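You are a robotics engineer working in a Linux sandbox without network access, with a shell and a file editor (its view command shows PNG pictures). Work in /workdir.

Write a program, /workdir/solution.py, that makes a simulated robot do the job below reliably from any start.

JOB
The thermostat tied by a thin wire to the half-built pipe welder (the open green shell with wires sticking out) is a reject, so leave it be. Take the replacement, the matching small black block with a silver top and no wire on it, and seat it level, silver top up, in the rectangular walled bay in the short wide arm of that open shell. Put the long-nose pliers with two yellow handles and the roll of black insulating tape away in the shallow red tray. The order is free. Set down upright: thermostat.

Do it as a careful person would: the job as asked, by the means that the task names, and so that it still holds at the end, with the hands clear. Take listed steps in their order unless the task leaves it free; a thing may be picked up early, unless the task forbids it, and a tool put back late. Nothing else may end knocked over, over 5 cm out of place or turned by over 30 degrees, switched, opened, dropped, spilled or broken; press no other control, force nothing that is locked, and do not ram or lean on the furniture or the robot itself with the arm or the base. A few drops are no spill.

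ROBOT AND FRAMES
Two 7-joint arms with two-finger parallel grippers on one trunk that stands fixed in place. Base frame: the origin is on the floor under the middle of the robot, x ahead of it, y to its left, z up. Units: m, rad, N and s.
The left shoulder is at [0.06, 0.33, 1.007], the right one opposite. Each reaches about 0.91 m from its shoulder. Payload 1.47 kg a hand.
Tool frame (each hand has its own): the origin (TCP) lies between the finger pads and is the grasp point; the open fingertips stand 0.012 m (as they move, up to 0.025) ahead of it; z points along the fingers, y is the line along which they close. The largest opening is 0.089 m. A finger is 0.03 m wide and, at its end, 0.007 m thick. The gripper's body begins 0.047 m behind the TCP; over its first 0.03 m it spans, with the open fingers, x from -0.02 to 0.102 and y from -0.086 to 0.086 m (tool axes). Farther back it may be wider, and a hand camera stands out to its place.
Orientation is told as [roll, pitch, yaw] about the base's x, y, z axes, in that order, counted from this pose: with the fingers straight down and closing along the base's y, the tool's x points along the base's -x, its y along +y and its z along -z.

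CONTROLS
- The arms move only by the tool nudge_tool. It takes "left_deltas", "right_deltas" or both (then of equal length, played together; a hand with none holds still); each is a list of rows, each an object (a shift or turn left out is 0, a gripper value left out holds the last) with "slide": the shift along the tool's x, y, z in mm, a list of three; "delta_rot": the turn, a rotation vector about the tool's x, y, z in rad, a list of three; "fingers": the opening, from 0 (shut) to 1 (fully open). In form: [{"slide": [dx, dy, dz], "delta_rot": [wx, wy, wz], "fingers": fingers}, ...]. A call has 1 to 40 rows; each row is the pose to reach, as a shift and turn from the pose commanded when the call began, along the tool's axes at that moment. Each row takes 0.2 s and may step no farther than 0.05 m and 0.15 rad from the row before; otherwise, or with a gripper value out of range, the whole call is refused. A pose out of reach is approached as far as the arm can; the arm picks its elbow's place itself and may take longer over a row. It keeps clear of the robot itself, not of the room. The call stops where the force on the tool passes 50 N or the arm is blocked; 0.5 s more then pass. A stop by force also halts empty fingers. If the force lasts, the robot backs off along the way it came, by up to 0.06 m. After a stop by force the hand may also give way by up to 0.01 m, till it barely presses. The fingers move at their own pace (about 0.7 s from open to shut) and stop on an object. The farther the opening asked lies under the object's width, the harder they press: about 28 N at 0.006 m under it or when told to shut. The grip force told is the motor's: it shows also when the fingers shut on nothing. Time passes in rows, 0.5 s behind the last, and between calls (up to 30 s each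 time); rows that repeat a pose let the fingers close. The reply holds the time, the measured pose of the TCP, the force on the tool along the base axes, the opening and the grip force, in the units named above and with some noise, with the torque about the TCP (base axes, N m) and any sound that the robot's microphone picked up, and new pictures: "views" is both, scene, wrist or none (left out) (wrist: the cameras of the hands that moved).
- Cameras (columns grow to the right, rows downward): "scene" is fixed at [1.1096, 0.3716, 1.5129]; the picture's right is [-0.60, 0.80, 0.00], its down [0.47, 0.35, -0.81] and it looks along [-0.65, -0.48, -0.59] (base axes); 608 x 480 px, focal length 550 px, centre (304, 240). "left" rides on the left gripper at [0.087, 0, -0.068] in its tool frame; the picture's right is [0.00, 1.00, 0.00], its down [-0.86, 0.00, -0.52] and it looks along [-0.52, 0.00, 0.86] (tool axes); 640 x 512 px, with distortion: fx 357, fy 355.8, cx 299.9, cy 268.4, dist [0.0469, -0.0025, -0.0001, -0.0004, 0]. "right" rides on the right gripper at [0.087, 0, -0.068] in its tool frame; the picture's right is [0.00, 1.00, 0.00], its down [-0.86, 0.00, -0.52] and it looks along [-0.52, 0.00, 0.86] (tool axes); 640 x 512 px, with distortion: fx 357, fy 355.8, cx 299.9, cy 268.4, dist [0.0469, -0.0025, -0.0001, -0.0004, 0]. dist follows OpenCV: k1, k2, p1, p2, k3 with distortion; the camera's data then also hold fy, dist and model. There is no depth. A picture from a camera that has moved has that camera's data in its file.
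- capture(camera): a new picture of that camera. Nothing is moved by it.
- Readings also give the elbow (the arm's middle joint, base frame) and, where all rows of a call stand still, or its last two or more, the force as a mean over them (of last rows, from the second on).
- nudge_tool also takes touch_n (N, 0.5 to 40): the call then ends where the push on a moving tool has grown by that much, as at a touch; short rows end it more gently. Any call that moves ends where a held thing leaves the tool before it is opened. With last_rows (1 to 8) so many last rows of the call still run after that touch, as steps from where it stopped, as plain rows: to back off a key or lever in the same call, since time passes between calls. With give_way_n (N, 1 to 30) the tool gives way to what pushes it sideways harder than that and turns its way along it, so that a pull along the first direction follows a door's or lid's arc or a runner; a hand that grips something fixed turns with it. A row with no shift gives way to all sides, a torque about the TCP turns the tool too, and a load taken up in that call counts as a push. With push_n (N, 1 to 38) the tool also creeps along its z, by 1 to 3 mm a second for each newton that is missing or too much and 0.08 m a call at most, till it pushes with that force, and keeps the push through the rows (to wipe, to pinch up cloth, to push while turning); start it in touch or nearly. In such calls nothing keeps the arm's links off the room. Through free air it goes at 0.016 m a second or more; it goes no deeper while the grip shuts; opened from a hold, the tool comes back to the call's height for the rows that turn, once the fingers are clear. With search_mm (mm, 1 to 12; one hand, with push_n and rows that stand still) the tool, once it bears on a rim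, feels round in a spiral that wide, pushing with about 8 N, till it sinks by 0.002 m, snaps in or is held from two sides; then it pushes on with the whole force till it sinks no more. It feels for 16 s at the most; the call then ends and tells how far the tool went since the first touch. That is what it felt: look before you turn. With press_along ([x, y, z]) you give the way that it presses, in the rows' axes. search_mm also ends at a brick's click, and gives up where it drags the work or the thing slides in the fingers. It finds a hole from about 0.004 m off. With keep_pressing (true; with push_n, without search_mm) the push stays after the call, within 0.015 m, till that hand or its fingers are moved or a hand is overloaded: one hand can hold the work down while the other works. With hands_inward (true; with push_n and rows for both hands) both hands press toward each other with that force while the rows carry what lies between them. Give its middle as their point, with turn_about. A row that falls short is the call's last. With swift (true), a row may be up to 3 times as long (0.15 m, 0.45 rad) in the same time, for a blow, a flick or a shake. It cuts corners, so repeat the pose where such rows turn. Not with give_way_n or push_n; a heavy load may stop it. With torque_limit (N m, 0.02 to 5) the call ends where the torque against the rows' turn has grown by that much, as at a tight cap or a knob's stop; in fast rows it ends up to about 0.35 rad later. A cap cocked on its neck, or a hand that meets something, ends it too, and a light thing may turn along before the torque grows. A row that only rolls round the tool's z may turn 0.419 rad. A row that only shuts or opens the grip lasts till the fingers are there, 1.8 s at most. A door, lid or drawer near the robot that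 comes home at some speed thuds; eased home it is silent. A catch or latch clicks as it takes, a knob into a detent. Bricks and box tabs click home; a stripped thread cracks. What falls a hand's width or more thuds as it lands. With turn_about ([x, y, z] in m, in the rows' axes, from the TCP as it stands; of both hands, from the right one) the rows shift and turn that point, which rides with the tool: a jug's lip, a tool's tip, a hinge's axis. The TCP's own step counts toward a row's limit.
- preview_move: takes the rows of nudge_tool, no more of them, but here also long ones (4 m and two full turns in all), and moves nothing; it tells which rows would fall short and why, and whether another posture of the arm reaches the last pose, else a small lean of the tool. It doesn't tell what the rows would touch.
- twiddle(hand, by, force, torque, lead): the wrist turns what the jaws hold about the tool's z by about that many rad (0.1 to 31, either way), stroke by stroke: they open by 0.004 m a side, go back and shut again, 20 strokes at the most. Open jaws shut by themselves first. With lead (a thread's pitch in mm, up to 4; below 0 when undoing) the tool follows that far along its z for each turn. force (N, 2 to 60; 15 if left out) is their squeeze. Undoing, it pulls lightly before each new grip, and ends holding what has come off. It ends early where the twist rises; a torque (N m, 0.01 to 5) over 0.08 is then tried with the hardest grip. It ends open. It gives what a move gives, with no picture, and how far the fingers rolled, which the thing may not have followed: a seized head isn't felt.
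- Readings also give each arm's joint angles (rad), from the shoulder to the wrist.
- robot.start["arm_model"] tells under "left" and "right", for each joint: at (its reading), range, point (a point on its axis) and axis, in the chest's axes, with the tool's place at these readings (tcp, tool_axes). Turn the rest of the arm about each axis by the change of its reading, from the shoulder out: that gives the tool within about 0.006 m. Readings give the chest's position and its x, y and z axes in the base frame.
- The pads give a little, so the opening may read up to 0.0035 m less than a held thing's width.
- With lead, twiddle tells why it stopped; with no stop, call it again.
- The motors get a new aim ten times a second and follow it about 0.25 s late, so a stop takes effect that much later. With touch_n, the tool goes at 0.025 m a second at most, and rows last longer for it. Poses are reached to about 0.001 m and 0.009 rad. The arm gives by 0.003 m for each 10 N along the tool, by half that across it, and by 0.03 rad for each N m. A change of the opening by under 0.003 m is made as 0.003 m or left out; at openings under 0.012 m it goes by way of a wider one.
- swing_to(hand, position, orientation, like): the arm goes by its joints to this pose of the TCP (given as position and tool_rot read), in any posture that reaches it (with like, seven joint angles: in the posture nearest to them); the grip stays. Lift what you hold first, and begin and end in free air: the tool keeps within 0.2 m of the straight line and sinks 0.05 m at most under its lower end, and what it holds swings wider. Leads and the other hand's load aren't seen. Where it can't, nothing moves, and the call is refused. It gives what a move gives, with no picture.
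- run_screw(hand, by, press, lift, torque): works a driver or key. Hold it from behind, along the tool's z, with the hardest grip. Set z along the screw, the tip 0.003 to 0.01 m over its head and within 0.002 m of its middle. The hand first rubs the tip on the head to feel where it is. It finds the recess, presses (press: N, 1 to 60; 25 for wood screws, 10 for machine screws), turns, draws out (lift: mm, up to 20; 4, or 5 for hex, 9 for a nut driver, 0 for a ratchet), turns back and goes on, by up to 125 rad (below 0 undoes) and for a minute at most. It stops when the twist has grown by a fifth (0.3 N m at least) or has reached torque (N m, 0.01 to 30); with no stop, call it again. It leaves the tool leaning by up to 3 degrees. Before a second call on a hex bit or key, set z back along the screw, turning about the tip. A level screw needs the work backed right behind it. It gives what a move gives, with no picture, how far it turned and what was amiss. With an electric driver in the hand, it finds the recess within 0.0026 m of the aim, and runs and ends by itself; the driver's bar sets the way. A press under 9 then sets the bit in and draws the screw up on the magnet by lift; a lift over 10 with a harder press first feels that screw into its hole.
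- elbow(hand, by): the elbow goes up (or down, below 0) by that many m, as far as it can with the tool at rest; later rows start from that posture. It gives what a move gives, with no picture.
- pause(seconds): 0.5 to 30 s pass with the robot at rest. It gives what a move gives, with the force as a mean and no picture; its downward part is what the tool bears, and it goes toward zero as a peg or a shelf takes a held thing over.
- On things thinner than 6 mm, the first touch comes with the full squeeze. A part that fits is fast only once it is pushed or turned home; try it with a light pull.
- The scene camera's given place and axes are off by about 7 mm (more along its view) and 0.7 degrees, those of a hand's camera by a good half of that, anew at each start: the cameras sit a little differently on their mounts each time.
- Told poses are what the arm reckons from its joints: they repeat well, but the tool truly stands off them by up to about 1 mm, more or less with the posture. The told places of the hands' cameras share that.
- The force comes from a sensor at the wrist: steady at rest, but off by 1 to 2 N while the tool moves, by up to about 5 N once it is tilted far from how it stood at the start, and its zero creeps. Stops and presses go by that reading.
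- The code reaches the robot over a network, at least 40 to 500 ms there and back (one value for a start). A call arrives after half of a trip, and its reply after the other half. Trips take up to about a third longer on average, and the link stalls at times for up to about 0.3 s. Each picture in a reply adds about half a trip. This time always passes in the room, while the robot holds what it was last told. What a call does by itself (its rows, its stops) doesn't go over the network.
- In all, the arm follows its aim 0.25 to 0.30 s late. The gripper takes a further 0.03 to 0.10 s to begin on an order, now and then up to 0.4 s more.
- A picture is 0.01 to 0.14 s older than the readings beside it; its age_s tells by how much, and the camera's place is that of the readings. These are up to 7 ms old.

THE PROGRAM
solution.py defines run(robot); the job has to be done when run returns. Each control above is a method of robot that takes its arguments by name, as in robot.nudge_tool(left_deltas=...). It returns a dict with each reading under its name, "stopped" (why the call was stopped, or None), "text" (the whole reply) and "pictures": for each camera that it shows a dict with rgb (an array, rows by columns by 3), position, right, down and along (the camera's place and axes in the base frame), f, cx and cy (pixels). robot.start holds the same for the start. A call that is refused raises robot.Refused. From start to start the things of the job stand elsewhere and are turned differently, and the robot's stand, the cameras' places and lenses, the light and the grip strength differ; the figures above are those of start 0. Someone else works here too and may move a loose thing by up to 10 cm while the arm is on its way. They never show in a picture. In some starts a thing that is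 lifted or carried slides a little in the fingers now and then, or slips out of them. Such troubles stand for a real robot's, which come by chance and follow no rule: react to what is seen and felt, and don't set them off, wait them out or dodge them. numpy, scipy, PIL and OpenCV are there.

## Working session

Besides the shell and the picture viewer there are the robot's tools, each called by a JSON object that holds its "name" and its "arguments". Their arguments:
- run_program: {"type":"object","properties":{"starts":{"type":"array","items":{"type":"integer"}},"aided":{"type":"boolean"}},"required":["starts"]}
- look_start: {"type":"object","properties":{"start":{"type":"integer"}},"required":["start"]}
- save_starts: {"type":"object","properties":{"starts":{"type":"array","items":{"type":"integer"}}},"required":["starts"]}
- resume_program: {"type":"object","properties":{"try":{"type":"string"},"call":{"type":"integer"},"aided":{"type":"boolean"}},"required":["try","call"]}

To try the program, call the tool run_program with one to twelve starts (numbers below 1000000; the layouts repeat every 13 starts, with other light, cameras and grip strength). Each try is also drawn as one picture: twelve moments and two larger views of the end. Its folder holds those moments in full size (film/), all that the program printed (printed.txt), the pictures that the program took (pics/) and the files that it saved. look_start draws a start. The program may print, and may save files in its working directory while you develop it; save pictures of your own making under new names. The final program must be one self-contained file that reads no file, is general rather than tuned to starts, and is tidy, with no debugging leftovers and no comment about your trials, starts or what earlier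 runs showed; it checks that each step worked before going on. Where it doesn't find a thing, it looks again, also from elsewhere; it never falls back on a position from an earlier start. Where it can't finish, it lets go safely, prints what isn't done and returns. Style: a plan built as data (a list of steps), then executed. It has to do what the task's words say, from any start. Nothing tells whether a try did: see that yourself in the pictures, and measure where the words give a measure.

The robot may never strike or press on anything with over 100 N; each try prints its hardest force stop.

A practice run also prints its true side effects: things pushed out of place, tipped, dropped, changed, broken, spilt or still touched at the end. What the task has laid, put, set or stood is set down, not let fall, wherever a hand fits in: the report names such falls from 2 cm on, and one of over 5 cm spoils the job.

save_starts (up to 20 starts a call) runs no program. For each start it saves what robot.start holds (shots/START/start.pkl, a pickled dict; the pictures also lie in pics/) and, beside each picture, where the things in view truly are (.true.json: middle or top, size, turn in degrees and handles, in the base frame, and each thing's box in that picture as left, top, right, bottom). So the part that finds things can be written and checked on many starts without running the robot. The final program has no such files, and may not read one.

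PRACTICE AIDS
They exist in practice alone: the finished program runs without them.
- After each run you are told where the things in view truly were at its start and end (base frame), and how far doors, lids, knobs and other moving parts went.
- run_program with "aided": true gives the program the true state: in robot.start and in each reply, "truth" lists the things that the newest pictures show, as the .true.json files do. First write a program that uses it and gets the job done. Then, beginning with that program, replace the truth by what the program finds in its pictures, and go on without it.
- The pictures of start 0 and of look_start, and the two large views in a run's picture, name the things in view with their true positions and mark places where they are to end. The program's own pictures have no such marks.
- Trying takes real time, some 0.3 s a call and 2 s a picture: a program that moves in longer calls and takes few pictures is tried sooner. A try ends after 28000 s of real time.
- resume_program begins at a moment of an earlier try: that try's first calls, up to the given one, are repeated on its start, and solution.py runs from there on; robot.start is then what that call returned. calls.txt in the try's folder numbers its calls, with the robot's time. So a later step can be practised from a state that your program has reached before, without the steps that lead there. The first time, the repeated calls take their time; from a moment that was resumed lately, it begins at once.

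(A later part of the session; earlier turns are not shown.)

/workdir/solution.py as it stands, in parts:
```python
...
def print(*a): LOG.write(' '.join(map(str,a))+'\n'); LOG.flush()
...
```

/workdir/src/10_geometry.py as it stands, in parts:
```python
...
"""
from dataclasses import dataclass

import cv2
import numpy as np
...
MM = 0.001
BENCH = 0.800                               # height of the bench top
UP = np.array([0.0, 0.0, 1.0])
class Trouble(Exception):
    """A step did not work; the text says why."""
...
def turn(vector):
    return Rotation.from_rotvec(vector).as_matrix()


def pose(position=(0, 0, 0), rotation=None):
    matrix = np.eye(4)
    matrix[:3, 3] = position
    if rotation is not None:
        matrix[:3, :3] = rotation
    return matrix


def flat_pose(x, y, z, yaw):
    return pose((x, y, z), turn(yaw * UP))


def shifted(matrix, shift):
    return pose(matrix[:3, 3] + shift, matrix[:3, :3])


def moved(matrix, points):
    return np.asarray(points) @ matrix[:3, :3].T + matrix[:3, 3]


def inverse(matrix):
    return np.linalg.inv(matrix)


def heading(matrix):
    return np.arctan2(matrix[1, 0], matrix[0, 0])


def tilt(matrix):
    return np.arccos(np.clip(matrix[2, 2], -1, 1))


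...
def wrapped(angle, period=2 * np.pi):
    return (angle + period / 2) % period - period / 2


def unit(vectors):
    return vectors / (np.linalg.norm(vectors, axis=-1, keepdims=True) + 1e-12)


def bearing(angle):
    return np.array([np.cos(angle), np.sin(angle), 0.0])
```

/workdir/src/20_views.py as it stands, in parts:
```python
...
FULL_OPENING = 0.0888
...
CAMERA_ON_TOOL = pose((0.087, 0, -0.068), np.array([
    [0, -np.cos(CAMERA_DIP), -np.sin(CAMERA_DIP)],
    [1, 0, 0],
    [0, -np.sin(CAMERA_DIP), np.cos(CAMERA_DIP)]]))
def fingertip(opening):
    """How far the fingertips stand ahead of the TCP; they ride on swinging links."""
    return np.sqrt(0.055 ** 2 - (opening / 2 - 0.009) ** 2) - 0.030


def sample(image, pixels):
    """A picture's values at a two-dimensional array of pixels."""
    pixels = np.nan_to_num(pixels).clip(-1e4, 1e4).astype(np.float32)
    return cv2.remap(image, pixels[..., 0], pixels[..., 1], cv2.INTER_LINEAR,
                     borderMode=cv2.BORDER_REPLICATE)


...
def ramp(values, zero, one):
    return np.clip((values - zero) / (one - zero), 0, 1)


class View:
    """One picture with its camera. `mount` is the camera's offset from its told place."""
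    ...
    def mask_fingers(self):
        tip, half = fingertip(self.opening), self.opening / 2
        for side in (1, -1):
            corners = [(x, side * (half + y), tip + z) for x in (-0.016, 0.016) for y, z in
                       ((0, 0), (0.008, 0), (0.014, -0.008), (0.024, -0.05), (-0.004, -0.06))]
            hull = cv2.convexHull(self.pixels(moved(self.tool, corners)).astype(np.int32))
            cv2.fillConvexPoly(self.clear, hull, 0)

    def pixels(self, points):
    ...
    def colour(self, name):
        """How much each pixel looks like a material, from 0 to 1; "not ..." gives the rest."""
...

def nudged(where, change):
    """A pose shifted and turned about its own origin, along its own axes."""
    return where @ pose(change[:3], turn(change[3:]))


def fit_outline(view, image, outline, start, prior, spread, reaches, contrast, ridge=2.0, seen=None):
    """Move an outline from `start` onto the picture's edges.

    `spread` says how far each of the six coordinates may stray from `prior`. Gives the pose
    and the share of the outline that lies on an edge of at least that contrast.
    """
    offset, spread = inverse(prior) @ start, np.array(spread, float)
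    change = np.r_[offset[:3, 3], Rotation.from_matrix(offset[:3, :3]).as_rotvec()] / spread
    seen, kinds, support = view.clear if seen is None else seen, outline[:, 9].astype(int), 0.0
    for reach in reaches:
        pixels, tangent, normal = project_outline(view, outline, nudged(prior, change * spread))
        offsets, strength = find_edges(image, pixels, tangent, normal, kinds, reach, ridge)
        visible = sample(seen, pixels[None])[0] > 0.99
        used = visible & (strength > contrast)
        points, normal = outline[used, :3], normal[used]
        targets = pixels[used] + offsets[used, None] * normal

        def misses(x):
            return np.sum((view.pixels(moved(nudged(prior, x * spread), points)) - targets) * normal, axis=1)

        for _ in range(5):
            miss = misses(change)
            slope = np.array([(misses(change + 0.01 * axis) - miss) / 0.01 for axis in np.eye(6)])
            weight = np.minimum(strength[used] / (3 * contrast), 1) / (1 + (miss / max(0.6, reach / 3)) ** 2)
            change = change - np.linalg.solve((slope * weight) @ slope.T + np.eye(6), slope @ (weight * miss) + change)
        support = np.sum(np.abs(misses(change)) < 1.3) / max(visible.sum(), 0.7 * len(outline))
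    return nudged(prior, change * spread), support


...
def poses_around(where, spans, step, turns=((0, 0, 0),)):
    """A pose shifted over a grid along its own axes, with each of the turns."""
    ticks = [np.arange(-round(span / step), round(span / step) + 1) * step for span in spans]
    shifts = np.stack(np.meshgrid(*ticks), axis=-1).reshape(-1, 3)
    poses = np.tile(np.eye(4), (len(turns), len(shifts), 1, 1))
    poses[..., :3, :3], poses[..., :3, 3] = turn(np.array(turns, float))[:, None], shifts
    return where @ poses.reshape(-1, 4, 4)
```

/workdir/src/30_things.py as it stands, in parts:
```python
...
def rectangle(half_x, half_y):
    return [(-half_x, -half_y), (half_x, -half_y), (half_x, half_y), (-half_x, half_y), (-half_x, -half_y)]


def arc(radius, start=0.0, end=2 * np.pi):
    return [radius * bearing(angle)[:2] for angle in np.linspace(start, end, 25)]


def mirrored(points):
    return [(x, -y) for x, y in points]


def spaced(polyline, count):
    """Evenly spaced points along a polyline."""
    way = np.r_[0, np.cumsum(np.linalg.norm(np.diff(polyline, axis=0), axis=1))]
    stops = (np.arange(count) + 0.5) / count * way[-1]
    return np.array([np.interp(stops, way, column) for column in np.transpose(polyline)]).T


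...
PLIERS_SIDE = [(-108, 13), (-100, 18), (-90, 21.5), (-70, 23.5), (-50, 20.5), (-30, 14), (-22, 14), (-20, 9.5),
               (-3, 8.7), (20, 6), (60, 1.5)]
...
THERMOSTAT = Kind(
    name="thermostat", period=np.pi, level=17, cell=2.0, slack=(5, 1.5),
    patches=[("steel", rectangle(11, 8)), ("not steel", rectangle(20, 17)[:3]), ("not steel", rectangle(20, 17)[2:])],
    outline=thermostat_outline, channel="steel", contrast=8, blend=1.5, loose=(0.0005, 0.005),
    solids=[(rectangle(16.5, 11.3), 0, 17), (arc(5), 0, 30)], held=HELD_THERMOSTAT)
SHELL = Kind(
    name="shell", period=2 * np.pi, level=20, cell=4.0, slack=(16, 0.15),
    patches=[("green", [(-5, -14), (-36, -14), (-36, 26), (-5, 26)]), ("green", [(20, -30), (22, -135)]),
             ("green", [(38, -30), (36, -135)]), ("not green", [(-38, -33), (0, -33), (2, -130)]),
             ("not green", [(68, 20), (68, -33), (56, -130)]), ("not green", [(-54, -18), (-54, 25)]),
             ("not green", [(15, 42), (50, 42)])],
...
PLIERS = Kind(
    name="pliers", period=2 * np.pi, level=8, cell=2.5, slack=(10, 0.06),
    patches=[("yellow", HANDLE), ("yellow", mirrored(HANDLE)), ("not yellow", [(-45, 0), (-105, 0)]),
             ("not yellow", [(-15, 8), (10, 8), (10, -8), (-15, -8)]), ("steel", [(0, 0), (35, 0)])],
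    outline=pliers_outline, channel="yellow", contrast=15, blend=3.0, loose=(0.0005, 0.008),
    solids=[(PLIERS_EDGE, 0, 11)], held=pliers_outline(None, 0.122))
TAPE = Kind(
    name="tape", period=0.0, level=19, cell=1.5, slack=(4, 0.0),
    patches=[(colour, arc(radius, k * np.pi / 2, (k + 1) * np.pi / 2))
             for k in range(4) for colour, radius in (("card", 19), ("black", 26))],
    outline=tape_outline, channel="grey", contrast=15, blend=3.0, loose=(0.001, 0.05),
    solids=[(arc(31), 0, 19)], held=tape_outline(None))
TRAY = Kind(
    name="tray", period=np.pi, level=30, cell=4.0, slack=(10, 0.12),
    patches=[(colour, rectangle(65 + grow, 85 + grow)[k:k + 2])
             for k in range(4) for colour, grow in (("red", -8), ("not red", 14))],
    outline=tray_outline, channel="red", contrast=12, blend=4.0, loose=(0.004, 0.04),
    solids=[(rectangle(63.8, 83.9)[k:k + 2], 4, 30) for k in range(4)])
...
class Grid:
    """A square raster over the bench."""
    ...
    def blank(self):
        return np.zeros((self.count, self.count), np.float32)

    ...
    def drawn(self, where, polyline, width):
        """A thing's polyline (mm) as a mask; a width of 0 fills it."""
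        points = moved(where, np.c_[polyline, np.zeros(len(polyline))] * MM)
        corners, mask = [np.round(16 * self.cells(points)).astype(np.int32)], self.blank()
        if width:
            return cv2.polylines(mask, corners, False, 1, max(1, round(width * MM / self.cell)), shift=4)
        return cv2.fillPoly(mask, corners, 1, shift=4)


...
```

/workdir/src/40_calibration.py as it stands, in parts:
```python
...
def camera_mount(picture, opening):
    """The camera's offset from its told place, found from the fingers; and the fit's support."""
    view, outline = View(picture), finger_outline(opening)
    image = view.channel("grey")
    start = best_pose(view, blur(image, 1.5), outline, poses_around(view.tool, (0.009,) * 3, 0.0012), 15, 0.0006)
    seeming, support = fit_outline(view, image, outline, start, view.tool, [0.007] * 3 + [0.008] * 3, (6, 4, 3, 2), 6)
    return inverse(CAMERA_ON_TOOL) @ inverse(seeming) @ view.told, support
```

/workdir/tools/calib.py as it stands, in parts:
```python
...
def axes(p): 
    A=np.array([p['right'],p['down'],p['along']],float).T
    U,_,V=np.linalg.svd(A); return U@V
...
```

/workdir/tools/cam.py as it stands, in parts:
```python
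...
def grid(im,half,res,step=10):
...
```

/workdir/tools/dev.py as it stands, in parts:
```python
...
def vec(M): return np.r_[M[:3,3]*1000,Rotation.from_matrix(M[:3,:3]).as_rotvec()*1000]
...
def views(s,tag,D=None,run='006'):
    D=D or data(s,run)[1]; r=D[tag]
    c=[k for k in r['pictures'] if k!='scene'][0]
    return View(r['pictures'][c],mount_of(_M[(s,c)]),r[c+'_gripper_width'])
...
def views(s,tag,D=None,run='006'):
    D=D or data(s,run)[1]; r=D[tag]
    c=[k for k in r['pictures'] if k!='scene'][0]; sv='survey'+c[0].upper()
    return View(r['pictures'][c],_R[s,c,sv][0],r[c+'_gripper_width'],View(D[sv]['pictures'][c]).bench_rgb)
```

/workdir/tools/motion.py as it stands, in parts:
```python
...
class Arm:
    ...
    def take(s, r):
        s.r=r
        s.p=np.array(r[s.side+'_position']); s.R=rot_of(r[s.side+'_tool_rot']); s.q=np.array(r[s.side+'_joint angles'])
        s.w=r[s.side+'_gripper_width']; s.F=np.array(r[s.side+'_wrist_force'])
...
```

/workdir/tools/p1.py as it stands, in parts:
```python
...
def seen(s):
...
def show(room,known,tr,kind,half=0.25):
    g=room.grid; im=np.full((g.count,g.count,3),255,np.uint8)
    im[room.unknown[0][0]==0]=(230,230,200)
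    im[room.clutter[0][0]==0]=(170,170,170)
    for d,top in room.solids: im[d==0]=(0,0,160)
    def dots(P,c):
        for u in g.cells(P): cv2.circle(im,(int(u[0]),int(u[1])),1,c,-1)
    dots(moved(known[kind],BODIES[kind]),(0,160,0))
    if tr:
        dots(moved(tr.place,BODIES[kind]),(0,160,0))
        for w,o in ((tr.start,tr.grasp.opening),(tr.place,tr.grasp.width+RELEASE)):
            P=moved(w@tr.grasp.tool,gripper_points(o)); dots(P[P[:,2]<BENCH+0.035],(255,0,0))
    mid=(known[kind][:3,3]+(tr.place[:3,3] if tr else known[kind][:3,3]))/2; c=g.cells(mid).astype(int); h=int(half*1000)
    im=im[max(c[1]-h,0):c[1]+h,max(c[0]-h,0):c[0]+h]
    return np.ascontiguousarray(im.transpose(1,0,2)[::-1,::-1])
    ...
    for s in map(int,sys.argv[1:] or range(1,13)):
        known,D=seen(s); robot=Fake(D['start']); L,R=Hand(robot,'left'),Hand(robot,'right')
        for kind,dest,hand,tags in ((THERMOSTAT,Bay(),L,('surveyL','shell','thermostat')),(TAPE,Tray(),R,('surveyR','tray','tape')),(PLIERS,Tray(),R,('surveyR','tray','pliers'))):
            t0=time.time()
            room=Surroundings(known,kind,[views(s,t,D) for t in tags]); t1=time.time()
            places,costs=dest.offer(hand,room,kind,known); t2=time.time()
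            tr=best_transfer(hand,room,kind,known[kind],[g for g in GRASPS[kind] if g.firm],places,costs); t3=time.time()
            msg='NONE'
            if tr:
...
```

View /workdir/view/a.png

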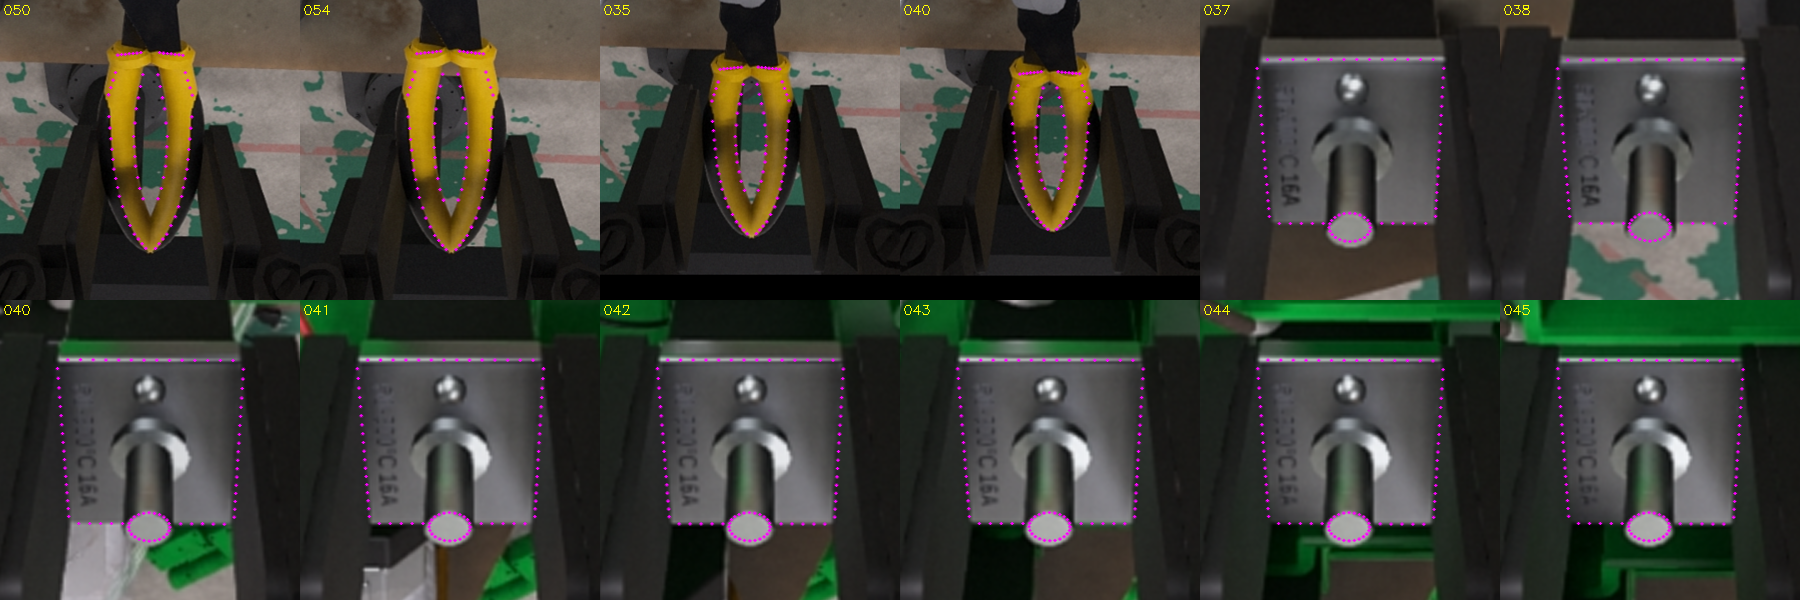

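```bash
cd /workdir; cat > src/50_hand.py <<'E'


# ---------------------------------------------------------------- moving a hand

FINGERS_DOWN = np.diag([1.0, -1.0, -1.0])
WRIST_BACK, WRIST_OFFSET, LONGEST_STRETCH = 0.247, 0.076, 0.638
SAFE_HEIGHT = BENCH + 0.10                  # an empty hand travels with its TCP this high or higher
SIGHT = np.array([-np.sin(0.3), 0, np.cos(0.3)])        # a ray of the hand camera well clear of the fingers


def tool_rotation(facing, lean=0.0):
    """Fingers down with the camera on the `facing` side, then swung toward that side by `lean`."""
    return turn(facing * UP) @ FINGERS_DOWN @ turn((0, lean, 0))


def facing_and_lean(rotation):
    """Splits a tool's turn into the side its camera is on and a tilt about a level axis."""
    axis = np.cross(-UP, rotation[:, 2])
    lean = unit(axis) * np.arctan2(np.linalg.norm(axis), -rotation[2, 2])
    return heading(turn(-lean) @ rotation), lean


class Hand:
    def __init__(self, robot, side):
        self.robot, self.side, self.sign = robot, side, 1 if side == "left" else -1
        self.shoulder = np.array([0.06, 0.33 * self.sign, 1.007])
        self.rest = pose((0.40, 0.45 * self.sign, 1.08), tool_rotation(0.0))
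        self.mount, self.mount_support, self.bench_rgb = np.eye(4), 0.0, None
        self.read(robot.start)
        self.aim = self.tool

    def read(self, reply):
        rotation = Rotation.from_euler("xyz", reply[f"{self.side}_tool_rot"]).as_matrix() @ np.diag([-1, 1, -1])
        self.tool = pose(reply[f"{self.side}_position"], rotation)
        self.opening = reply[f"{self.side}_gripper_width"]
        self.roll = self.sign * reply[f"{self.side}_joint angles"][6]
        self.reply = reply

    def azimuth(self, point):
        return np.arctan2(point[1] - self.shoulder[1], point[0] - self.shoulder[0])

    def strain(self, tools):
        """The cost of reaching these tool poses: infinite past the arm's length or the wrist's stop."""
        back = np.einsum("...ji,...j->...i", tools[..., :3, :3], self.shoulder - tools[..., :3, 3])
        stretch = np.hypot(back[..., 2] + WRIST_BACK, np.hypot(back[..., 0], back[..., 1]) - WRIST_OFFSET)
        roll = np.abs(np.arctan2(back[..., 1], -back[..., 0]))
        cost = 2 * ramp(stretch, 0.60, LONGEST_STRETCH) + 0.1 * roll ** 2
        return np.where((stretch < LONGEST_STRETCH) & (roll < 2.35), cost, np.inf)

    def between(self, start, goal, shares, roll=0.0):
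        """Poses on the way from start to goal, turning the way round that the wrist allows."""
        ends = []
        for tool, near in ((start, roll), (goal, 0.0)):
            facing, lean = facing_and_lean(tool[:3, :3])
            middle = self.azimuth(tool[:3, 3]) + near
            ends.append(np.r_[tool[:3, 3], middle + wrapped(facing - middle), lean])
        return np.array([pose(point[:3], turn(point[4:]) @ tool_rotation(point[3]))
                         for point in ends[0] + np.outer(shares, ends[1] - ends[0])])

    def rows(self, start, goal, pace, roll):
        """Poses of evenly spaced rows, at most `pace` apart and turning no faster than fits that."""
        step = difference(*self.between(start, goal, (0, 0.01), roll))
        count = int(100 * max(np.linalg.norm(step[:3]) / pace, np.linalg.norm(step[3:]) / min(0.13, 0.02 + 4 * pace))) + 1
        return list(self.between(start, goal, np.arange(1, count + 1) / count, roll))

    def move(self, *goals, pace=0.04, opening=None, touch=None, picture=False):
        """Go through the goals in straight lines. With `touch` (N), gives whether it met something."""
        path = self.rows(self.aim, goals[0], pace, self.roll)
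        for start, goal in zip(goals, goals[1:]):
            path += self.rows(start, goal, pace, 0.0)
        path += path[-1:] if picture else []
        while path:
            part, path = path[:40], path[40:]
            steps = [difference(self.aim, tool) for tool in part]
            rows = [{"slide": (step[:3] / MM).tolist(), "delta_rot": step[3:].tolist()} for step in steps]
            if opening is not None:
                rows[0]["fingers"] = min(opening / FULL_OPENING, 1.0)
            options = {"touch_n": touch} if touch else {}
            if picture and not path:
                options["views"] = "wrist"
            self.read(self.robot.nudge_tool(**{f"{self.side}_deltas": rows}, **options))
            miss, stopped = difference(part[-1], self.tool), self.reply["stopped"]
            self.aim = self.tool
            if stopped and touch and "force" in stopped:
                return True
            if stopped or np.linalg.norm(miss[:3]) > 0.006:
                raise Trouble(f"the {self.side} arm {stopped or 'did not get there'}")
            self.aim = nudged(part[-1], 0.35 * miss)        # readings scatter around the pose commanded
        return False

    def grip(self, opening):
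        rows = [{"fingers": min(opening / FULL_OPENING, 1.0)}]
        self.read(self.robot.nudge_tool(**{f"{self.side}_deltas": rows}))

    def rise(self):
        """Take the hand straight up from among the things."""
        if self.aim[2, 3] < SAFE_HEIGHT - 0.02:
            self.move(shifted(self.aim, (SAFE_HEIGHT - 0.015 - self.aim[2, 3]) * UP), pace=0.015)

    def travel(self, goal, **options):
        """Take the empty hand up, across and down to a pose."""
        self.rise()
        drop = min(SAFE_HEIGHT, self.aim[2, 3]) - goal[2, 3]
        self.move(*([shifted(goal, drop * UP)] if drop > 0 else []), goal, **options)

    def view(self):
        """What the hand's camera shows now; the fingers in it tell where the camera sits."""
        picture = self.reply["pictures"].get(self.side) or self.robot.capture(camera=self.side)["pictures"][self.side]
        view = View(picture, self.mount, self.opening, self.bench_rgb)
        self.bench_rgb = view.bench_rgb
        return view

    def look(self, target, distance, lean=0.28):
        """Look at a point from about that far, as steeply from above as the arm allows."""
        for farther, more in product((0, 0.08, 0.2), np.arange(0, 0.6, 0.06)):
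            rotation = tool_rotation(self.azimuth(target), lean + more)
            tool = pose(target - rotation @ (CAMERA_ON_TOOL[:3, 3] + (distance + farther) * SIGHT), rotation)
            if self.strain(tool) < 1.0:
                break
        else:
            raise Trouble(f"the {self.side} hand cannot look that far")
        self.travel(tool, opening=0.036, picture=True)
        if self.mount_support < 0.75:
            mount, support = camera_mount(self.reply["pictures"][self.side], self.opening)
            if support > max(0.55, self.mount_support):
                self.mount, self.mount_support = mount, support
        return self.view()
E
python - <<'E'
p='/workdir/src/10_geometry.py'; s=open(p).read()
s=s.replace("from dataclasses import dataclass\n","from dataclasses import dataclass\nfrom itertools import product\n")
s=s.replace('''def heading(matrix):''','''def nudged(matrix, change):
    """A pose shifted and turned about its own origin, along its own axes."""
    return matrix @ pose(change[:3], turn(change[3:]))


def difference(start, end):
    """The shift and turn that nudge one pose into the other."""
    offset = inverse(start) @ end
    return np.r_[offset[:3, 3], Rotation.from_matrix(offset[:3, :3]).as_rotvec()]


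def heading(matrix):''')
open(p,'w').write(s)
p='/workdir/src/20_views.py'; s=open(p).read()
s=s.replace('''def nudged(where, change):
    """A pose shifted and turned about its own origin, along its own axes."""
    return where @ pose(change[:3], turn(change[3:]))


''','')
s=s.replace('''    offset, spread = inverse(prior) @ start, np.array(spread, float)
    change = np.r_[offset[:3, 3], Rotation.from_matrix(offset[:3, :3]).as_rotvec()] / spread
''','''    spread = np.array(spread, float)
    change = difference(prior, start) / spread
''')
s=s.replace('''            hull = cv2.convexHull(self.pixels(moved(self.tool, corners)).astype(np.int32))
            cv2.fillConvexPoly(self.clear, hull, 0)
''','''            self.hide(moved(self.tool, corners))

    def hide(self, points):
        """Leave out the part of the picture that lies behind these points."""
        cv2.fillConvexPoly(self.clear, cv2.convexHull(self.pixels(points).astype(np.int32)), 0)
''')
open(p,'w').write(s)
E
cat > src/60_planning.py <<'E'


# ---------------------------------------------------------------- grasps, and the room they need

HOVER = 0.05                                # a grasp or place must be in reach this much higher, too
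SMALLEST_GAP, EASY_GAP = 0.001, 0.006
RELEASE = 0.004                             # how much wider than a thing the fingers open to leave it


def gripper_points(opening):
    """Points on the fingers, their links and the gripper's body, in the tool frame."""
    tip, half = fingertip(opening) / MM, opening / 2 / MM
    points = [(x, half + y, tip - z) for x in (-16, -8, 0, 8, 16) for y, z in ((0, 0), (7, 0))]
    points += [(x, half + y, tip - z) for x, y in ((-16, 7), (-9, 14), (0, 14), (9, 14), (16, 7)) for z in (9, 22, 36)]
    points += [(x, half + y, tip - z) for x in (-14, 14) for y, z in ((28, 55), (44, 73))]
    points += [(-20, 0, -47), (-20, 45, -47), (102, 20, -47)]
    return np.vstack([points, np.multiply(points, (1, -1, 1))]) * MM


def placed(poses, points):
    """The points as they lie at each of the poses."""
    return points @ np.swapaxes(poses[..., :3, :3], -1, -2) + poses[..., None, :3, 3]


def tightness(gaps):
    return np.where(gaps < SMALLEST_GAP, np.inf, 8 * ramp(gaps, EASY_GAP, 0) ** 2)


def grown(mask, cells):
    return cv2.dilate(mask.astype(np.float32), np.ones((2 * cells + 1,) * 2, np.uint8))


def shrunk(mask, cells):
    return 1 - grown(1 - mask, cells)


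@dataclass(eq=False)
class Grasp:
    tool: np.ndarray        # the tool's pose in the thing's frame
    pads: np.ndarray        # the point of the thing between the pads
    width: float            # of the thing there
    squeezed: float         # the opening while it is held
    opening: float          # the opening to come down with
    cost: float


def grasp(x, facing, lean, low, middle, width, squeezed, play, cost):
    """A grasp (mm) with the fingers' lowest corner at `low` and the pads centred on (x, 0, middle)."""
    sine, cosine, rise = abs(np.sin(lean)), np.cos(lean), middle - low
    rear = -16 * cosine - rise * sine / cosine
    front = min(-16 * cosine + rise * cosine / max(sine, 1e-6), 16 * cosine - (rise - 32 * sine) * sine / cosine)
    tips = ((x, 0, low + 16 * sine) - np.sign(lean) * (rear + front) / 2 * bearing(facing)) * MM
    rotation = tool_rotation(facing, lean)
    return Grasp(pose(tips - fingertip(squeezed * MM) * rotation[:, 2], rotation), np.array([x, 0, middle]) * MM,
                 width * MM, squeezed * MM, (width + 2 * play) * MM, cost + 14 * lean ** 2 + 4 / play)


GRASPS = {
    THERMOSTAT: [grasp(0, 0, 0, low, 15.5, 22.8, 22.8, play, cost)
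                 for low, cost in ((11, 0), (13, 4)) for play in (3, 7)],
    TAPE: [grasp(0, 0, lean, low, (low + 19) / 2, 62, 62, play, cost)
           for lean in np.arange(0, 1.0, 0.11) for low, cost in ((3, 0), (8.5, 0.5)) for play in (3.5, 8)],
    PLIERS: [grasp(x, facing, lean, 1.5, 6, 47, 32, play, cost)
             for x, cost in ((-55, 0), (-63, 0), (-47, 0.5), (-72, 1), (-82, 3)) for facing in (0, np.pi)
             for lean in (-0.12, 0, 0.12, 0.24, 0.36, 0.48) for play in (3, 7)]}
ROUGH_GRASPS = {                            # good only for taking a thing to a better spot on the bench
    THERMOSTAT: [grasp(0, facing, lean, 4, 14, width, width, 5, 1)
                 for facing, width in ((0, 22.8), (np.pi / 2, 31)) for lean in (0, 0.2, 0.4, 0.6)],
    TAPE: [],
    PLIERS: [grasp(x, facing, lean, 1.5, 5, 18.5, 18.5, play, 2)
             for x in (-2, 4) for facing in (0, np.pi) for lean in (-0.12, 0, 0.15, 0.3) for play in (2.5, 5)]}
BODIES = {kind: flat(spaced(edge, 48)) for kind, edge in (
    (THERMOSTAT, rectangle(16.5, 11.3)), (TAPE, arc(31)),
    (PLIERS, PLIERS_SIDE[:-2] + [(60, 7), (60, -7)] + mirrored(PLIERS_SIDE[:-2])[::-1] + PLIERS_SIDE[:1]))}


def alike(kind, where):
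    """All poses in which the thing lies just as it does at `where`."""
    yaws = np.arange(0, 2 * np.pi - 1e-6, kind.period or np.pi / 12)
    return where[..., None, :, :] @ np.array([flat_pose(0, 0, 0, yaw) for yaw in yaws])


class Surroundings:
    """What a thing on its way has to keep clear of: the other known things, and what pictures show."""

    def __init__(self, known, kind, goal, views, ground):
        self.grid, self.solids = Grid((known[kind] + known[goal])[:3, 3] / 2, 0.4, MM), []
        own, shell, bare, clutter, welders, bench = (self.grid.blank() for _ in range(6))
        for other, where in known.items():
            for polyline, width, height in other.solids:
                mask = self.grid.drawn(where @ pose(height / 2 * MM * UP), polyline, width)
                if other is kind:
                    own += mask
                else:
                    self.solids.append(self.layer(mask, moved(where, flat(polyline, height))[:, 2].max()))
                    shell += mask * (other is SHELL)
        for view in views:
            pixels = view.pixels(self.grid.points(BENCH + 0.004))
            clear = sample(view.clear, pixels) > 0.99
            empty = sample(np.maximum(view.colour("bench"), view.colour("red")), pixels) > 0.4
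            bare, clutter = np.where(clear, empty, bare), np.where(clear, ~empty, clutter)
            pixels = view.pixels(self.grid.points(BENCH + 0.03))
            welders = np.where(sample(view.clear, pixels) > 0.99, sample(view.colour("green"), pixels), welders)
        cv2.fillConvexPoly(bench, cv2.convexHull(self.grid.cells(np.array(ground)).astype(np.int32)), 1)
        own = grown(own, 7) > 0
        self.solids.append(self.layer(grown(shrunk(welders * (grown(shell, 20) == 0), 8), 9), BENCH + 0.042))
        self.clutter = [self.layer(grown(shrunk(clutter * ~own, 1), 1), BENCH + 0.007)]
        self.doubtful = [self.layer(shrunk(1 - np.maximum(bare * grown(bench, 25), own), 2), BENCH + 0.007)]

    @staticmethod
    def layer(mask, top):
        return cv2.distanceTransform((mask < 0.5).astype(np.uint8), cv2.DIST_L2, 5) * MM, top

    def gaps(self, layers, poses, points):
        """For each pose, how near its points come to those layers."""
        points = placed(poses, points)
        cells = np.round(self.grid.cells(points)).astype(int).clip(0, self.grid.count - 1)
        index = cells[..., 1] * self.grid.count + cells[..., 0]
        return np.min([np.hypot(distance.take(index), np.maximum(points[..., 2] - top, 0)).min(axis=-1)
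                       for distance, top in layers], axis=0)

    def cost(self, poses, points):
        return tightness(self.gaps(self.solids, poses, points)) + 2 * ramp(self.gaps(self.clutter, poses, points), 0.003, 0)

    def hand_cost(self, hand, tools, opening):
        """The cost of having the tool at each of these poses."""
        costs = hand.strain(pose(HOVER * UP) @ tools)
        fine = np.isfinite(costs)
        costs[fine] += self.cost(tools[fine], gripper_points(opening))
        return costs

    def clear_height(self, poses, points):
        """The height at which a thing passes over all that lies along these poses."""
        poses = poses.copy()
        for height in BENCH + np.arange(0.02, 0.07, 0.002):
            poses[:, 2, 3] = height
            if self.gaps(self.solids, poses, points).min() > 0.007:
                break
        return height


@dataclass(eq=False)
class Transfer:
    kind: Kind
    hand: Hand
    grasp: Grasp
    start: np.ndarray       # the thing's pose before
    place: np.ndarray       # and after
    goal: object
    cost: float


def best_transfer(hand, room, kind, grasps, goal, known):
    """The cheapest way for a hand to take a thing to the goal, or None."""
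    starts, best = alike(kind, known[kind]), None
    picks = [(option.cost + room.hand_cost(hand, starts @ option.tool, option.opening), option) for option in grasps]
    picks = sorted((pick for pick in picks if np.isfinite(pick[0].min())), key=lambda pick: pick[0].min())
    places, place_costs = goal.places(hand, room, kind, known) if picks else ([], [])
    for costs, option in picks if len(places) else []:
        hopeful = costs.min() + place_costs < (best.cost if best else np.inf)
        if hopeful.any():
            ends = alike(kind, places[hopeful])
            totals = costs.min() + place_costs[hopeful, None] + goal.hand_cost(hand, room, ends, option)
            if totals.min() < (best.cost if best else np.inf):
                place = ends.reshape(-1, 4, 4)[totals.argmin()]
                best = Transfer(kind, hand, option, starts[costs.argmin()], place, goal, totals.min())
    return best


# ---------------------------------------------------------------- where things go

class Goal:
    kind = None             # the thing that receives
    early = 0.008           # a touch no farther than this above the place counts as having arrived

    def hand_cost(self, hand, room, places, option):
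        return room.hand_cost(hand, places @ option.tool, option.width + RELEASE)

    def way_in(self, place, known):
        """The thing's poses on its way down to the place."""
        return [place @ pose(0.035 * UP), place @ pose(0.01 * UP)]


class Bay(Goal):
    """The thermostat's place in the shell."""
    kind, early = SHELL, 0.003
    SEAT = flat_pose(0, 0, 0.002, np.pi / 2)

    def places(self, hand, room, kind, known):
        return (known[SHELL] @ self.SEAT)[None], np.zeros(1)

    def hand_cost(self, hand, room, places, option):
        return hand.strain(pose(HOVER * UP) @ places @ option.tool)

    def way_in(self, place, known):
        """Come down beside the wire that crosses the bay and push it aside, just over the ribs."""
        beside = known[SHELL][:3, :3] @ (-0.018, 0, 0)
        return [shifted(place, shift) for shift in (beside + 0.036 * UP, beside + 0.012 * UP, 0.012 * UP)]

    def holds(self, kind, known):
        inside = inverse(known[SHELL] @ self.SEAT) @ known[kind]
        return bool(np.all(np.abs(inside[:3, 3]) < (0.005, 0.0035, 0.004))
                    and tilt(inside) < 0.08 and abs(wrapped(heading(inside), np.pi)) < 0.2)


class Tray(Goal):
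    """Places in the tray: the pliers lie corner to corner, the tape beside their jaws."""
    kind = TRAY
    FLOOR, INSIDE = 0.002, np.array([0.063, 0.083])

    def free_places(self, room, kind, known):
        if kind is PLIERS:
            yaws = [quarter + side * angle for quarter in (np.pi / 2, -np.pi / 2) for side in (1, -1)
                    for angle in np.radians(np.arange(25, 38, 2))]
            middle, spans, step = pose((0.024, 0, 0)), (0.018, 0.006, 0), 0.0015
        else:
            yaws, middle, spans, step = [0.0], np.eye(4), (0.028, 0.048, 0), 0.002
        places = poses_around(known[TRAY] @ pose(self.FLOOR * UP), spans, step, np.outer(yaws, UP)) @ middle
        inside = np.abs(placed(inverse(known[TRAY]) @ places, BODIES[kind])[..., :2]) < self.INSIDE
        places = places[inside.all(axis=(1, 2))]
        costs = room.cost(places, BODIES[kind])
        return places[np.isfinite(costs)], costs[np.isfinite(costs)]

    def crowding(self, hand, room, tapes, known):
        """The cost of laying the pliers down afterwards, with the tape at each of these poses."""
        places, costs = self.free_places(room, PLIERS, known)
        options = [option for option in GRASPS[PLIERS][::2] if np.isfinite(hand.strain(known[PLIERS] @ option.tool))]
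        best = np.full(len(tapes), 40.0)
        if options and len(places):
            totals = costs + np.array([option.cost + self.hand_cost(hand, room, places, option) for option in options])
            for place, cost, choice in zip(places, totals.min(axis=0), totals.argmin(axis=0)):
                if np.isfinite(cost):
                    fingers = moved(options[choice].tool, gripper_points(options[choice].width + RELEASE))
                    taken = moved(place, np.vstack([BODIES[PLIERS], fingers[fingers[:, 2] < 0.022]]))
                    gaps = np.linalg.norm(tapes[:, None, :2, 3] - taken[:, :2], axis=-1).min(axis=1) - 0.032
                    best = np.minimum(best, cost + tightness(gaps))
        return best

    def places(self, hand, room, kind, known):
        places, costs = self.free_places(room, kind, known)
        if kind is TAPE and PLIERS in known and not self.holds(PLIERS, known):
            costs = costs + self.crowding(hand, room, places, known)
        order = np.argsort(costs)[:300]
        return places[order], costs[order]

    def holds(self, kind, known):
        points = moved(inverse(known[TRAY]) @ known[kind], flat(kind.solids[0][0]))
        return bool(np.all(np.abs(points[:, :2]) < self.INSIDE + 0.003) and points[:, 2].max() < 0.015)


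class Bench(Goal):
    """A free spot nearby from which the hand `taker` gets a good grip on the thing."""

    def __init__(self, taker):
        self.taker = taker

    def places(self, hand, room, kind, known):
        here = flat_pose(*known[kind][:2, 3], BENCH, heading(known[kind]))
        places = poses_around(here, (0.16, 0.16, 0), 0.008)
        places = places[room.gaps(room.solids + room.doubtful, places, BODIES[kind]) > 0.005]
        if kind is PLIERS:
            way = here + np.linspace(0.1, 1, 10)[:, None] [..., None] * (places - here)[:, None]
            places = places[room.gaps(room.solids, way, BODIES[kind]).min(axis=1) > SMALLEST_GAP]
        costs = np.min([option.cost + room.hand_cost(self.taker, alike(kind, places) @ option.tool, option.opening)
                        for option in GRASPS[kind][1::2]], axis=(0, 2))
        return places, costs + 20 * np.linalg.norm(places[:, :3, 3] - here[:3, 3], axis=1)

    def way_in(self, place, known):
        return [place @ pose(0.008 * UP)]
E
python - <<'E'
p='/workdir/src/30_things.py'; s=open(p).read()
s=s.replace('''def spaced(polyline, count):''','''def flat(polyline, height=0):
    """A polyline in mm as points in m."""
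    return np.c_[polyline, np.full(len(polyline), height)] * MM


def spaced(polyline, count):''')
s=s.replace('''        points = moved(where, np.c_[polyline, np.zeros(len(polyline))] * MM)
        corners, mask = [np.round(16 * self.cells(points)).astype(np.int32)], self.blank()''','''        corners, mask = [np.round(16 * self.cells(moved(where, flat(polyline)))).astype(np.int32)], self.blank()''')
open(p,'w').write(s)
p='/workdir/tools/p1.py'; s=open(p).read()
a=s.index("            room=Surroundings"); b=s.index("            msg='NONE'")
s=s[:a]+'''            room=Surroundings(known,kind,dest.kind,[views(s,t,D) for t in tags],ground); t1=time.time()
            tr=best_transfer(hand,room,kind,GRASPS[kind],dest,known); t2=time.time()
            if not tr:
                tr=best_transfer(hand,room,kind,GRASPS[kind]+ROUGH_GRASPS[kind],Bench(hand),known)
                if tr:
                    print('   relocate',vec(inverse(tr.start)@tr.place),tr.cost,vec(tr.grasp.tool)); ims.append(show(room,known,tr,kind,0.19)); lab.append(f'{s} reloc')
                    known[kind]=tr.place; tr=best_transfer(hand,room,kind,GRASPS[kind],dest,known)
            t3=time.time(); places=[]
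'''+s[b:]
s=s.replace("known,D=seen(s);","known,D=seen(s); ground=[w[:3,3] for w in known.values()];").replace("room.unknown","room.doubtful")
open(p,'w').write(s)
E
python tools/p1.py
```

```text
1 thermostat 0 cost 0.9 grasp x 0 z 36 open 37 lean 0 pickgap 24.0 placegap 0.0 bodygap 0.0 turn -129 at (0 0) 1.1 0.0 0.0
1 tape 0 cost 12.8 grasp x 0 z 32 open 78 lean 13 pickgap 15.2 placegap 2.0 bodygap 5.0 turn -31 at (-26 40) 1.1 2.4 0.0
1 pliers 0 cost 3.0 grasp x -62 z 29 open 61 lean 14 pickgap 75.6 placegap 6.0 bodygap 5.0 turn 52 at (17 18) 0.8 0.1 0.0
2 thermostat 0 cost 0.8 grasp x 0 z 36 open 37 lean 0 pickgap 36.4 placegap 0.0 bodygap 0.0 turn 20 at (0 -0) 1.1 0.0 0.0
2 tape 0 cost 7.2 grasp x -2 z 31 open 78 lean 7 pickgap 78.6 placegap 4.2 bodygap 13.0 turn 40 at (16 -38) 1.0 8.6 0.0
2 pliers 0 cost 4.4 grasp x -63 z 26 open 61 lean 0 pickgap 40.3 placegap 12.8 bodygap 3.2 turn 42 at (-24 -21) 1.2 0.1 0.0
3 thermostat 0 cost 0.9 grasp x 0 z 36 open 37 lean 0 pickgap 44.6 placegap 0.0 bodygap 0.0 turn 35 at (-0 -0) 1.0 0.0 0.0
3 tape 0 cost 8.7 grasp x -2 z 27 open 78 lean 20 pickgap 57.8 placegap 4.0 bodygap 8.0 turn 28 at (-22 -32) 1.0 6.1 0.0
3 pliers 0 cost 2.8 grasp x -66 z 28 open 61 lean 7 pickgap 53.9 placegap 6.0 bodygap 3.0 turn 21 at (28 -23) 1.2 0.1 0.0
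4 thermostat 0 cost 1.2 grasp x 0 z 36 open 37 lean 0 pickgap 24.8 placegap 0.0 bodygap 0.0 turn 33 at (0 0) 0.9 0.0 0.0
4 tape 0 cost 14.8 grasp x 0 z 34 open 78 lean 31 pickgap 43.0 placegap 4.0 bodygap 7.0 turn -2 at (-12 -44) 1.0 5.0 0.0
4 pliers 0 cost 4.6 grasp x -62 z 30 open 61 lean 21 pickgap 53.6 placegap 12.6 bodygap 3.0 turn 27 at (23 -19) 1.2 0.1 0.0
5 thermostat 0 cost 0.7 grasp x 0 z 36 open 37 lean 0 pickgap 32.2 placegap 0.0 bodygap 0.0 turn -22 at (0 -0) 1.0 0.0 0.0
5 tape 0 cost 5.9 grasp x -3 z 26 open 78 lean 12 pickgap 56.6 placegap 4.0 bodygap 9.0 turn -46 at (-14 -42) 1.0 8.5 0.0
5 pliers 0 cost 2.3 grasp x -55 z 26 open 61 lean 0 pickgap 42.0 placegap 8.8 bodygap 3.2 turn 23 at (24 -23) 1.4 0.1 0.0
6 thermostat 0 cost 0.9 grasp x 0 z 36 open 37 lean 0 pickgap 59.3 placegap 0.0 bodygap 0.0 turn -128 at (0 0) 1.0 0.0 0.0
6 tape 0 cost 8.6 grasp x 2 z 33 open 78 lean 19 pickgap 6.4 placegap 4.0 bodygap 11.0 turn -58 at (-20 38) 1.1 7.1 0.0
6 pliers 0 cost 3.4 grasp x -62 z 29 open 53 lean 14 pickgap 78.7 placegap 6.0 bodygap 4.0 turn 57 at (21 19) 1.4 0.2 0.0
7 thermostat 0 cost 2.2 grasp x 0 z 36 open 37 lean 0 pickgap 50.0 placegap 0.0 bodygap 0.0 turn 32 at (0 -0) 1.2 0.0 0.0
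7 tape 0 cost 7.3 grasp x -2 z 25 open 78 lean 7 pickgap 49.4 placegap 4.0 bodygap 13.0 turn 28 at (18 36) 1.2 7.0 0.0
7 pliers 0 cost 11.4 grasp x -56 z 30 open 61 lean 21 pickgap 1.0 placegap 7.4 bodygap 3.0 turn 27 at (-24 23) 1.3 0.1 0.0
8 thermostat 0 cost 0.7 grasp x 0 z 36 open 37 lean 0 pickgap 23.6 placegap 0.0 bodygap 0.0 turn -60 at (0 0) 1.1 0.0 0.0
8 tape 0 cost 10.4 grasp x -1 z 28 open 78 lean 26 pickgap 60.5 placegap 5.0 bodygap 5.0 turn 11 at (-10 -46) 1.0 6.1 0.0
8 pliers 0 cost 3.4 grasp x -66 z 28 open 61 lean 7 pickgap 67.3 placegap 16.8 bodygap 2.8 turn 34 at (28 -23) 1.2 0.1 0.0
9 thermostat 0 cost 0.8 grasp x 0 z 36 open 37 lean 0 pickgap 7.7 placegap 0.0 bodygap 0.0 turn -88 at (0 0) 1.1 0.0 0.0
9 tape 0 cost 10.2 grasp x -3 z 26 open 78 lean 13 pickgap 56.0 placegap 1.0 bodygap 6.4 turn -14 at (24 -40) 1.0 2.9 0.0
9 pliers 0 cost 1.7 grasp x -62 z 29 open 61 lean 14 pickgap 72.7 placegap 6.2 bodygap 5.0 turn 41 at (-16 -20) 1.3 0.1 0.0
10 thermostat 0 cost 1.6 grasp x 0 z 36 open 37 lean 0 pickgap 25.2 placegap 0.0 bodygap 0.0 turn -45 at (0 0) 1.0 0.0 0.0
10 tape 0 cost 19.6 grasp x -2 z 29 open 78 lean 38 pickgap 87.5 placegap 1.0 bodygap 7.2 turn -1 at (20 -44) 1.0 5.1 0.0
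10 pliers 0 cost 4.4 grasp x -62 z 30 open 61 lean 21 pickgap 36.0 placegap 8.0 bodygap 5.2 turn -12 at (-18 -22) 1.5 0.1 0.0
11 thermostat 0 cost 0.9 grasp x 0 z 36 open 37 lean 0 pickgap 58.9 placegap 0.0 bodygap 0.0 turn 39 at (0 -0) 1.0 0.0 0.0
11 tape 0 cost 20.2 grasp x -5 z 34 open 78 lean 51 pickgap 7.2 placegap 4.8 bodygap 9.0 turn -15 at (-14 -42) 1.1 5.5 0.0
11 pliers 0 cost 3.5 grasp x -62 z 30 open 61 lean 21 pickgap 5.0 placegap 8.8 bodygap 4.0 turn 24 at (24 -23) 1.3 0.1 0.0
   relocate [ 16.   -96.    -0.28  -0.36   0.53  -0.  ] 10.567330177073769 [   -0.      -4.56    32.9  -2001.65 -2001.65  -405.76]
12 thermostat 0 cost 0.7 grasp x 0 z 36 open 37 lean 0 pickgap 7.0 placegap 0.0 bodygap 0.0 turn -56 at (0 -0) 1.2 0.0 0.1
12 tape 0 cost 21.4 grasp x -1 z 28 open 78 lean 25 pickgap 82.1 placegap 1.0 bodygap 5.4 turn 5 at (-24 -40) 1.1 0.9 0.0
12 pliers 0 cost 8.2 grasp x -63 z 31 open 61 lean 28 pickgap 91.3 placegap 6.6 bodygap 2.8 turn -38 at (19 -13) 1.3 0.2 0.0
```

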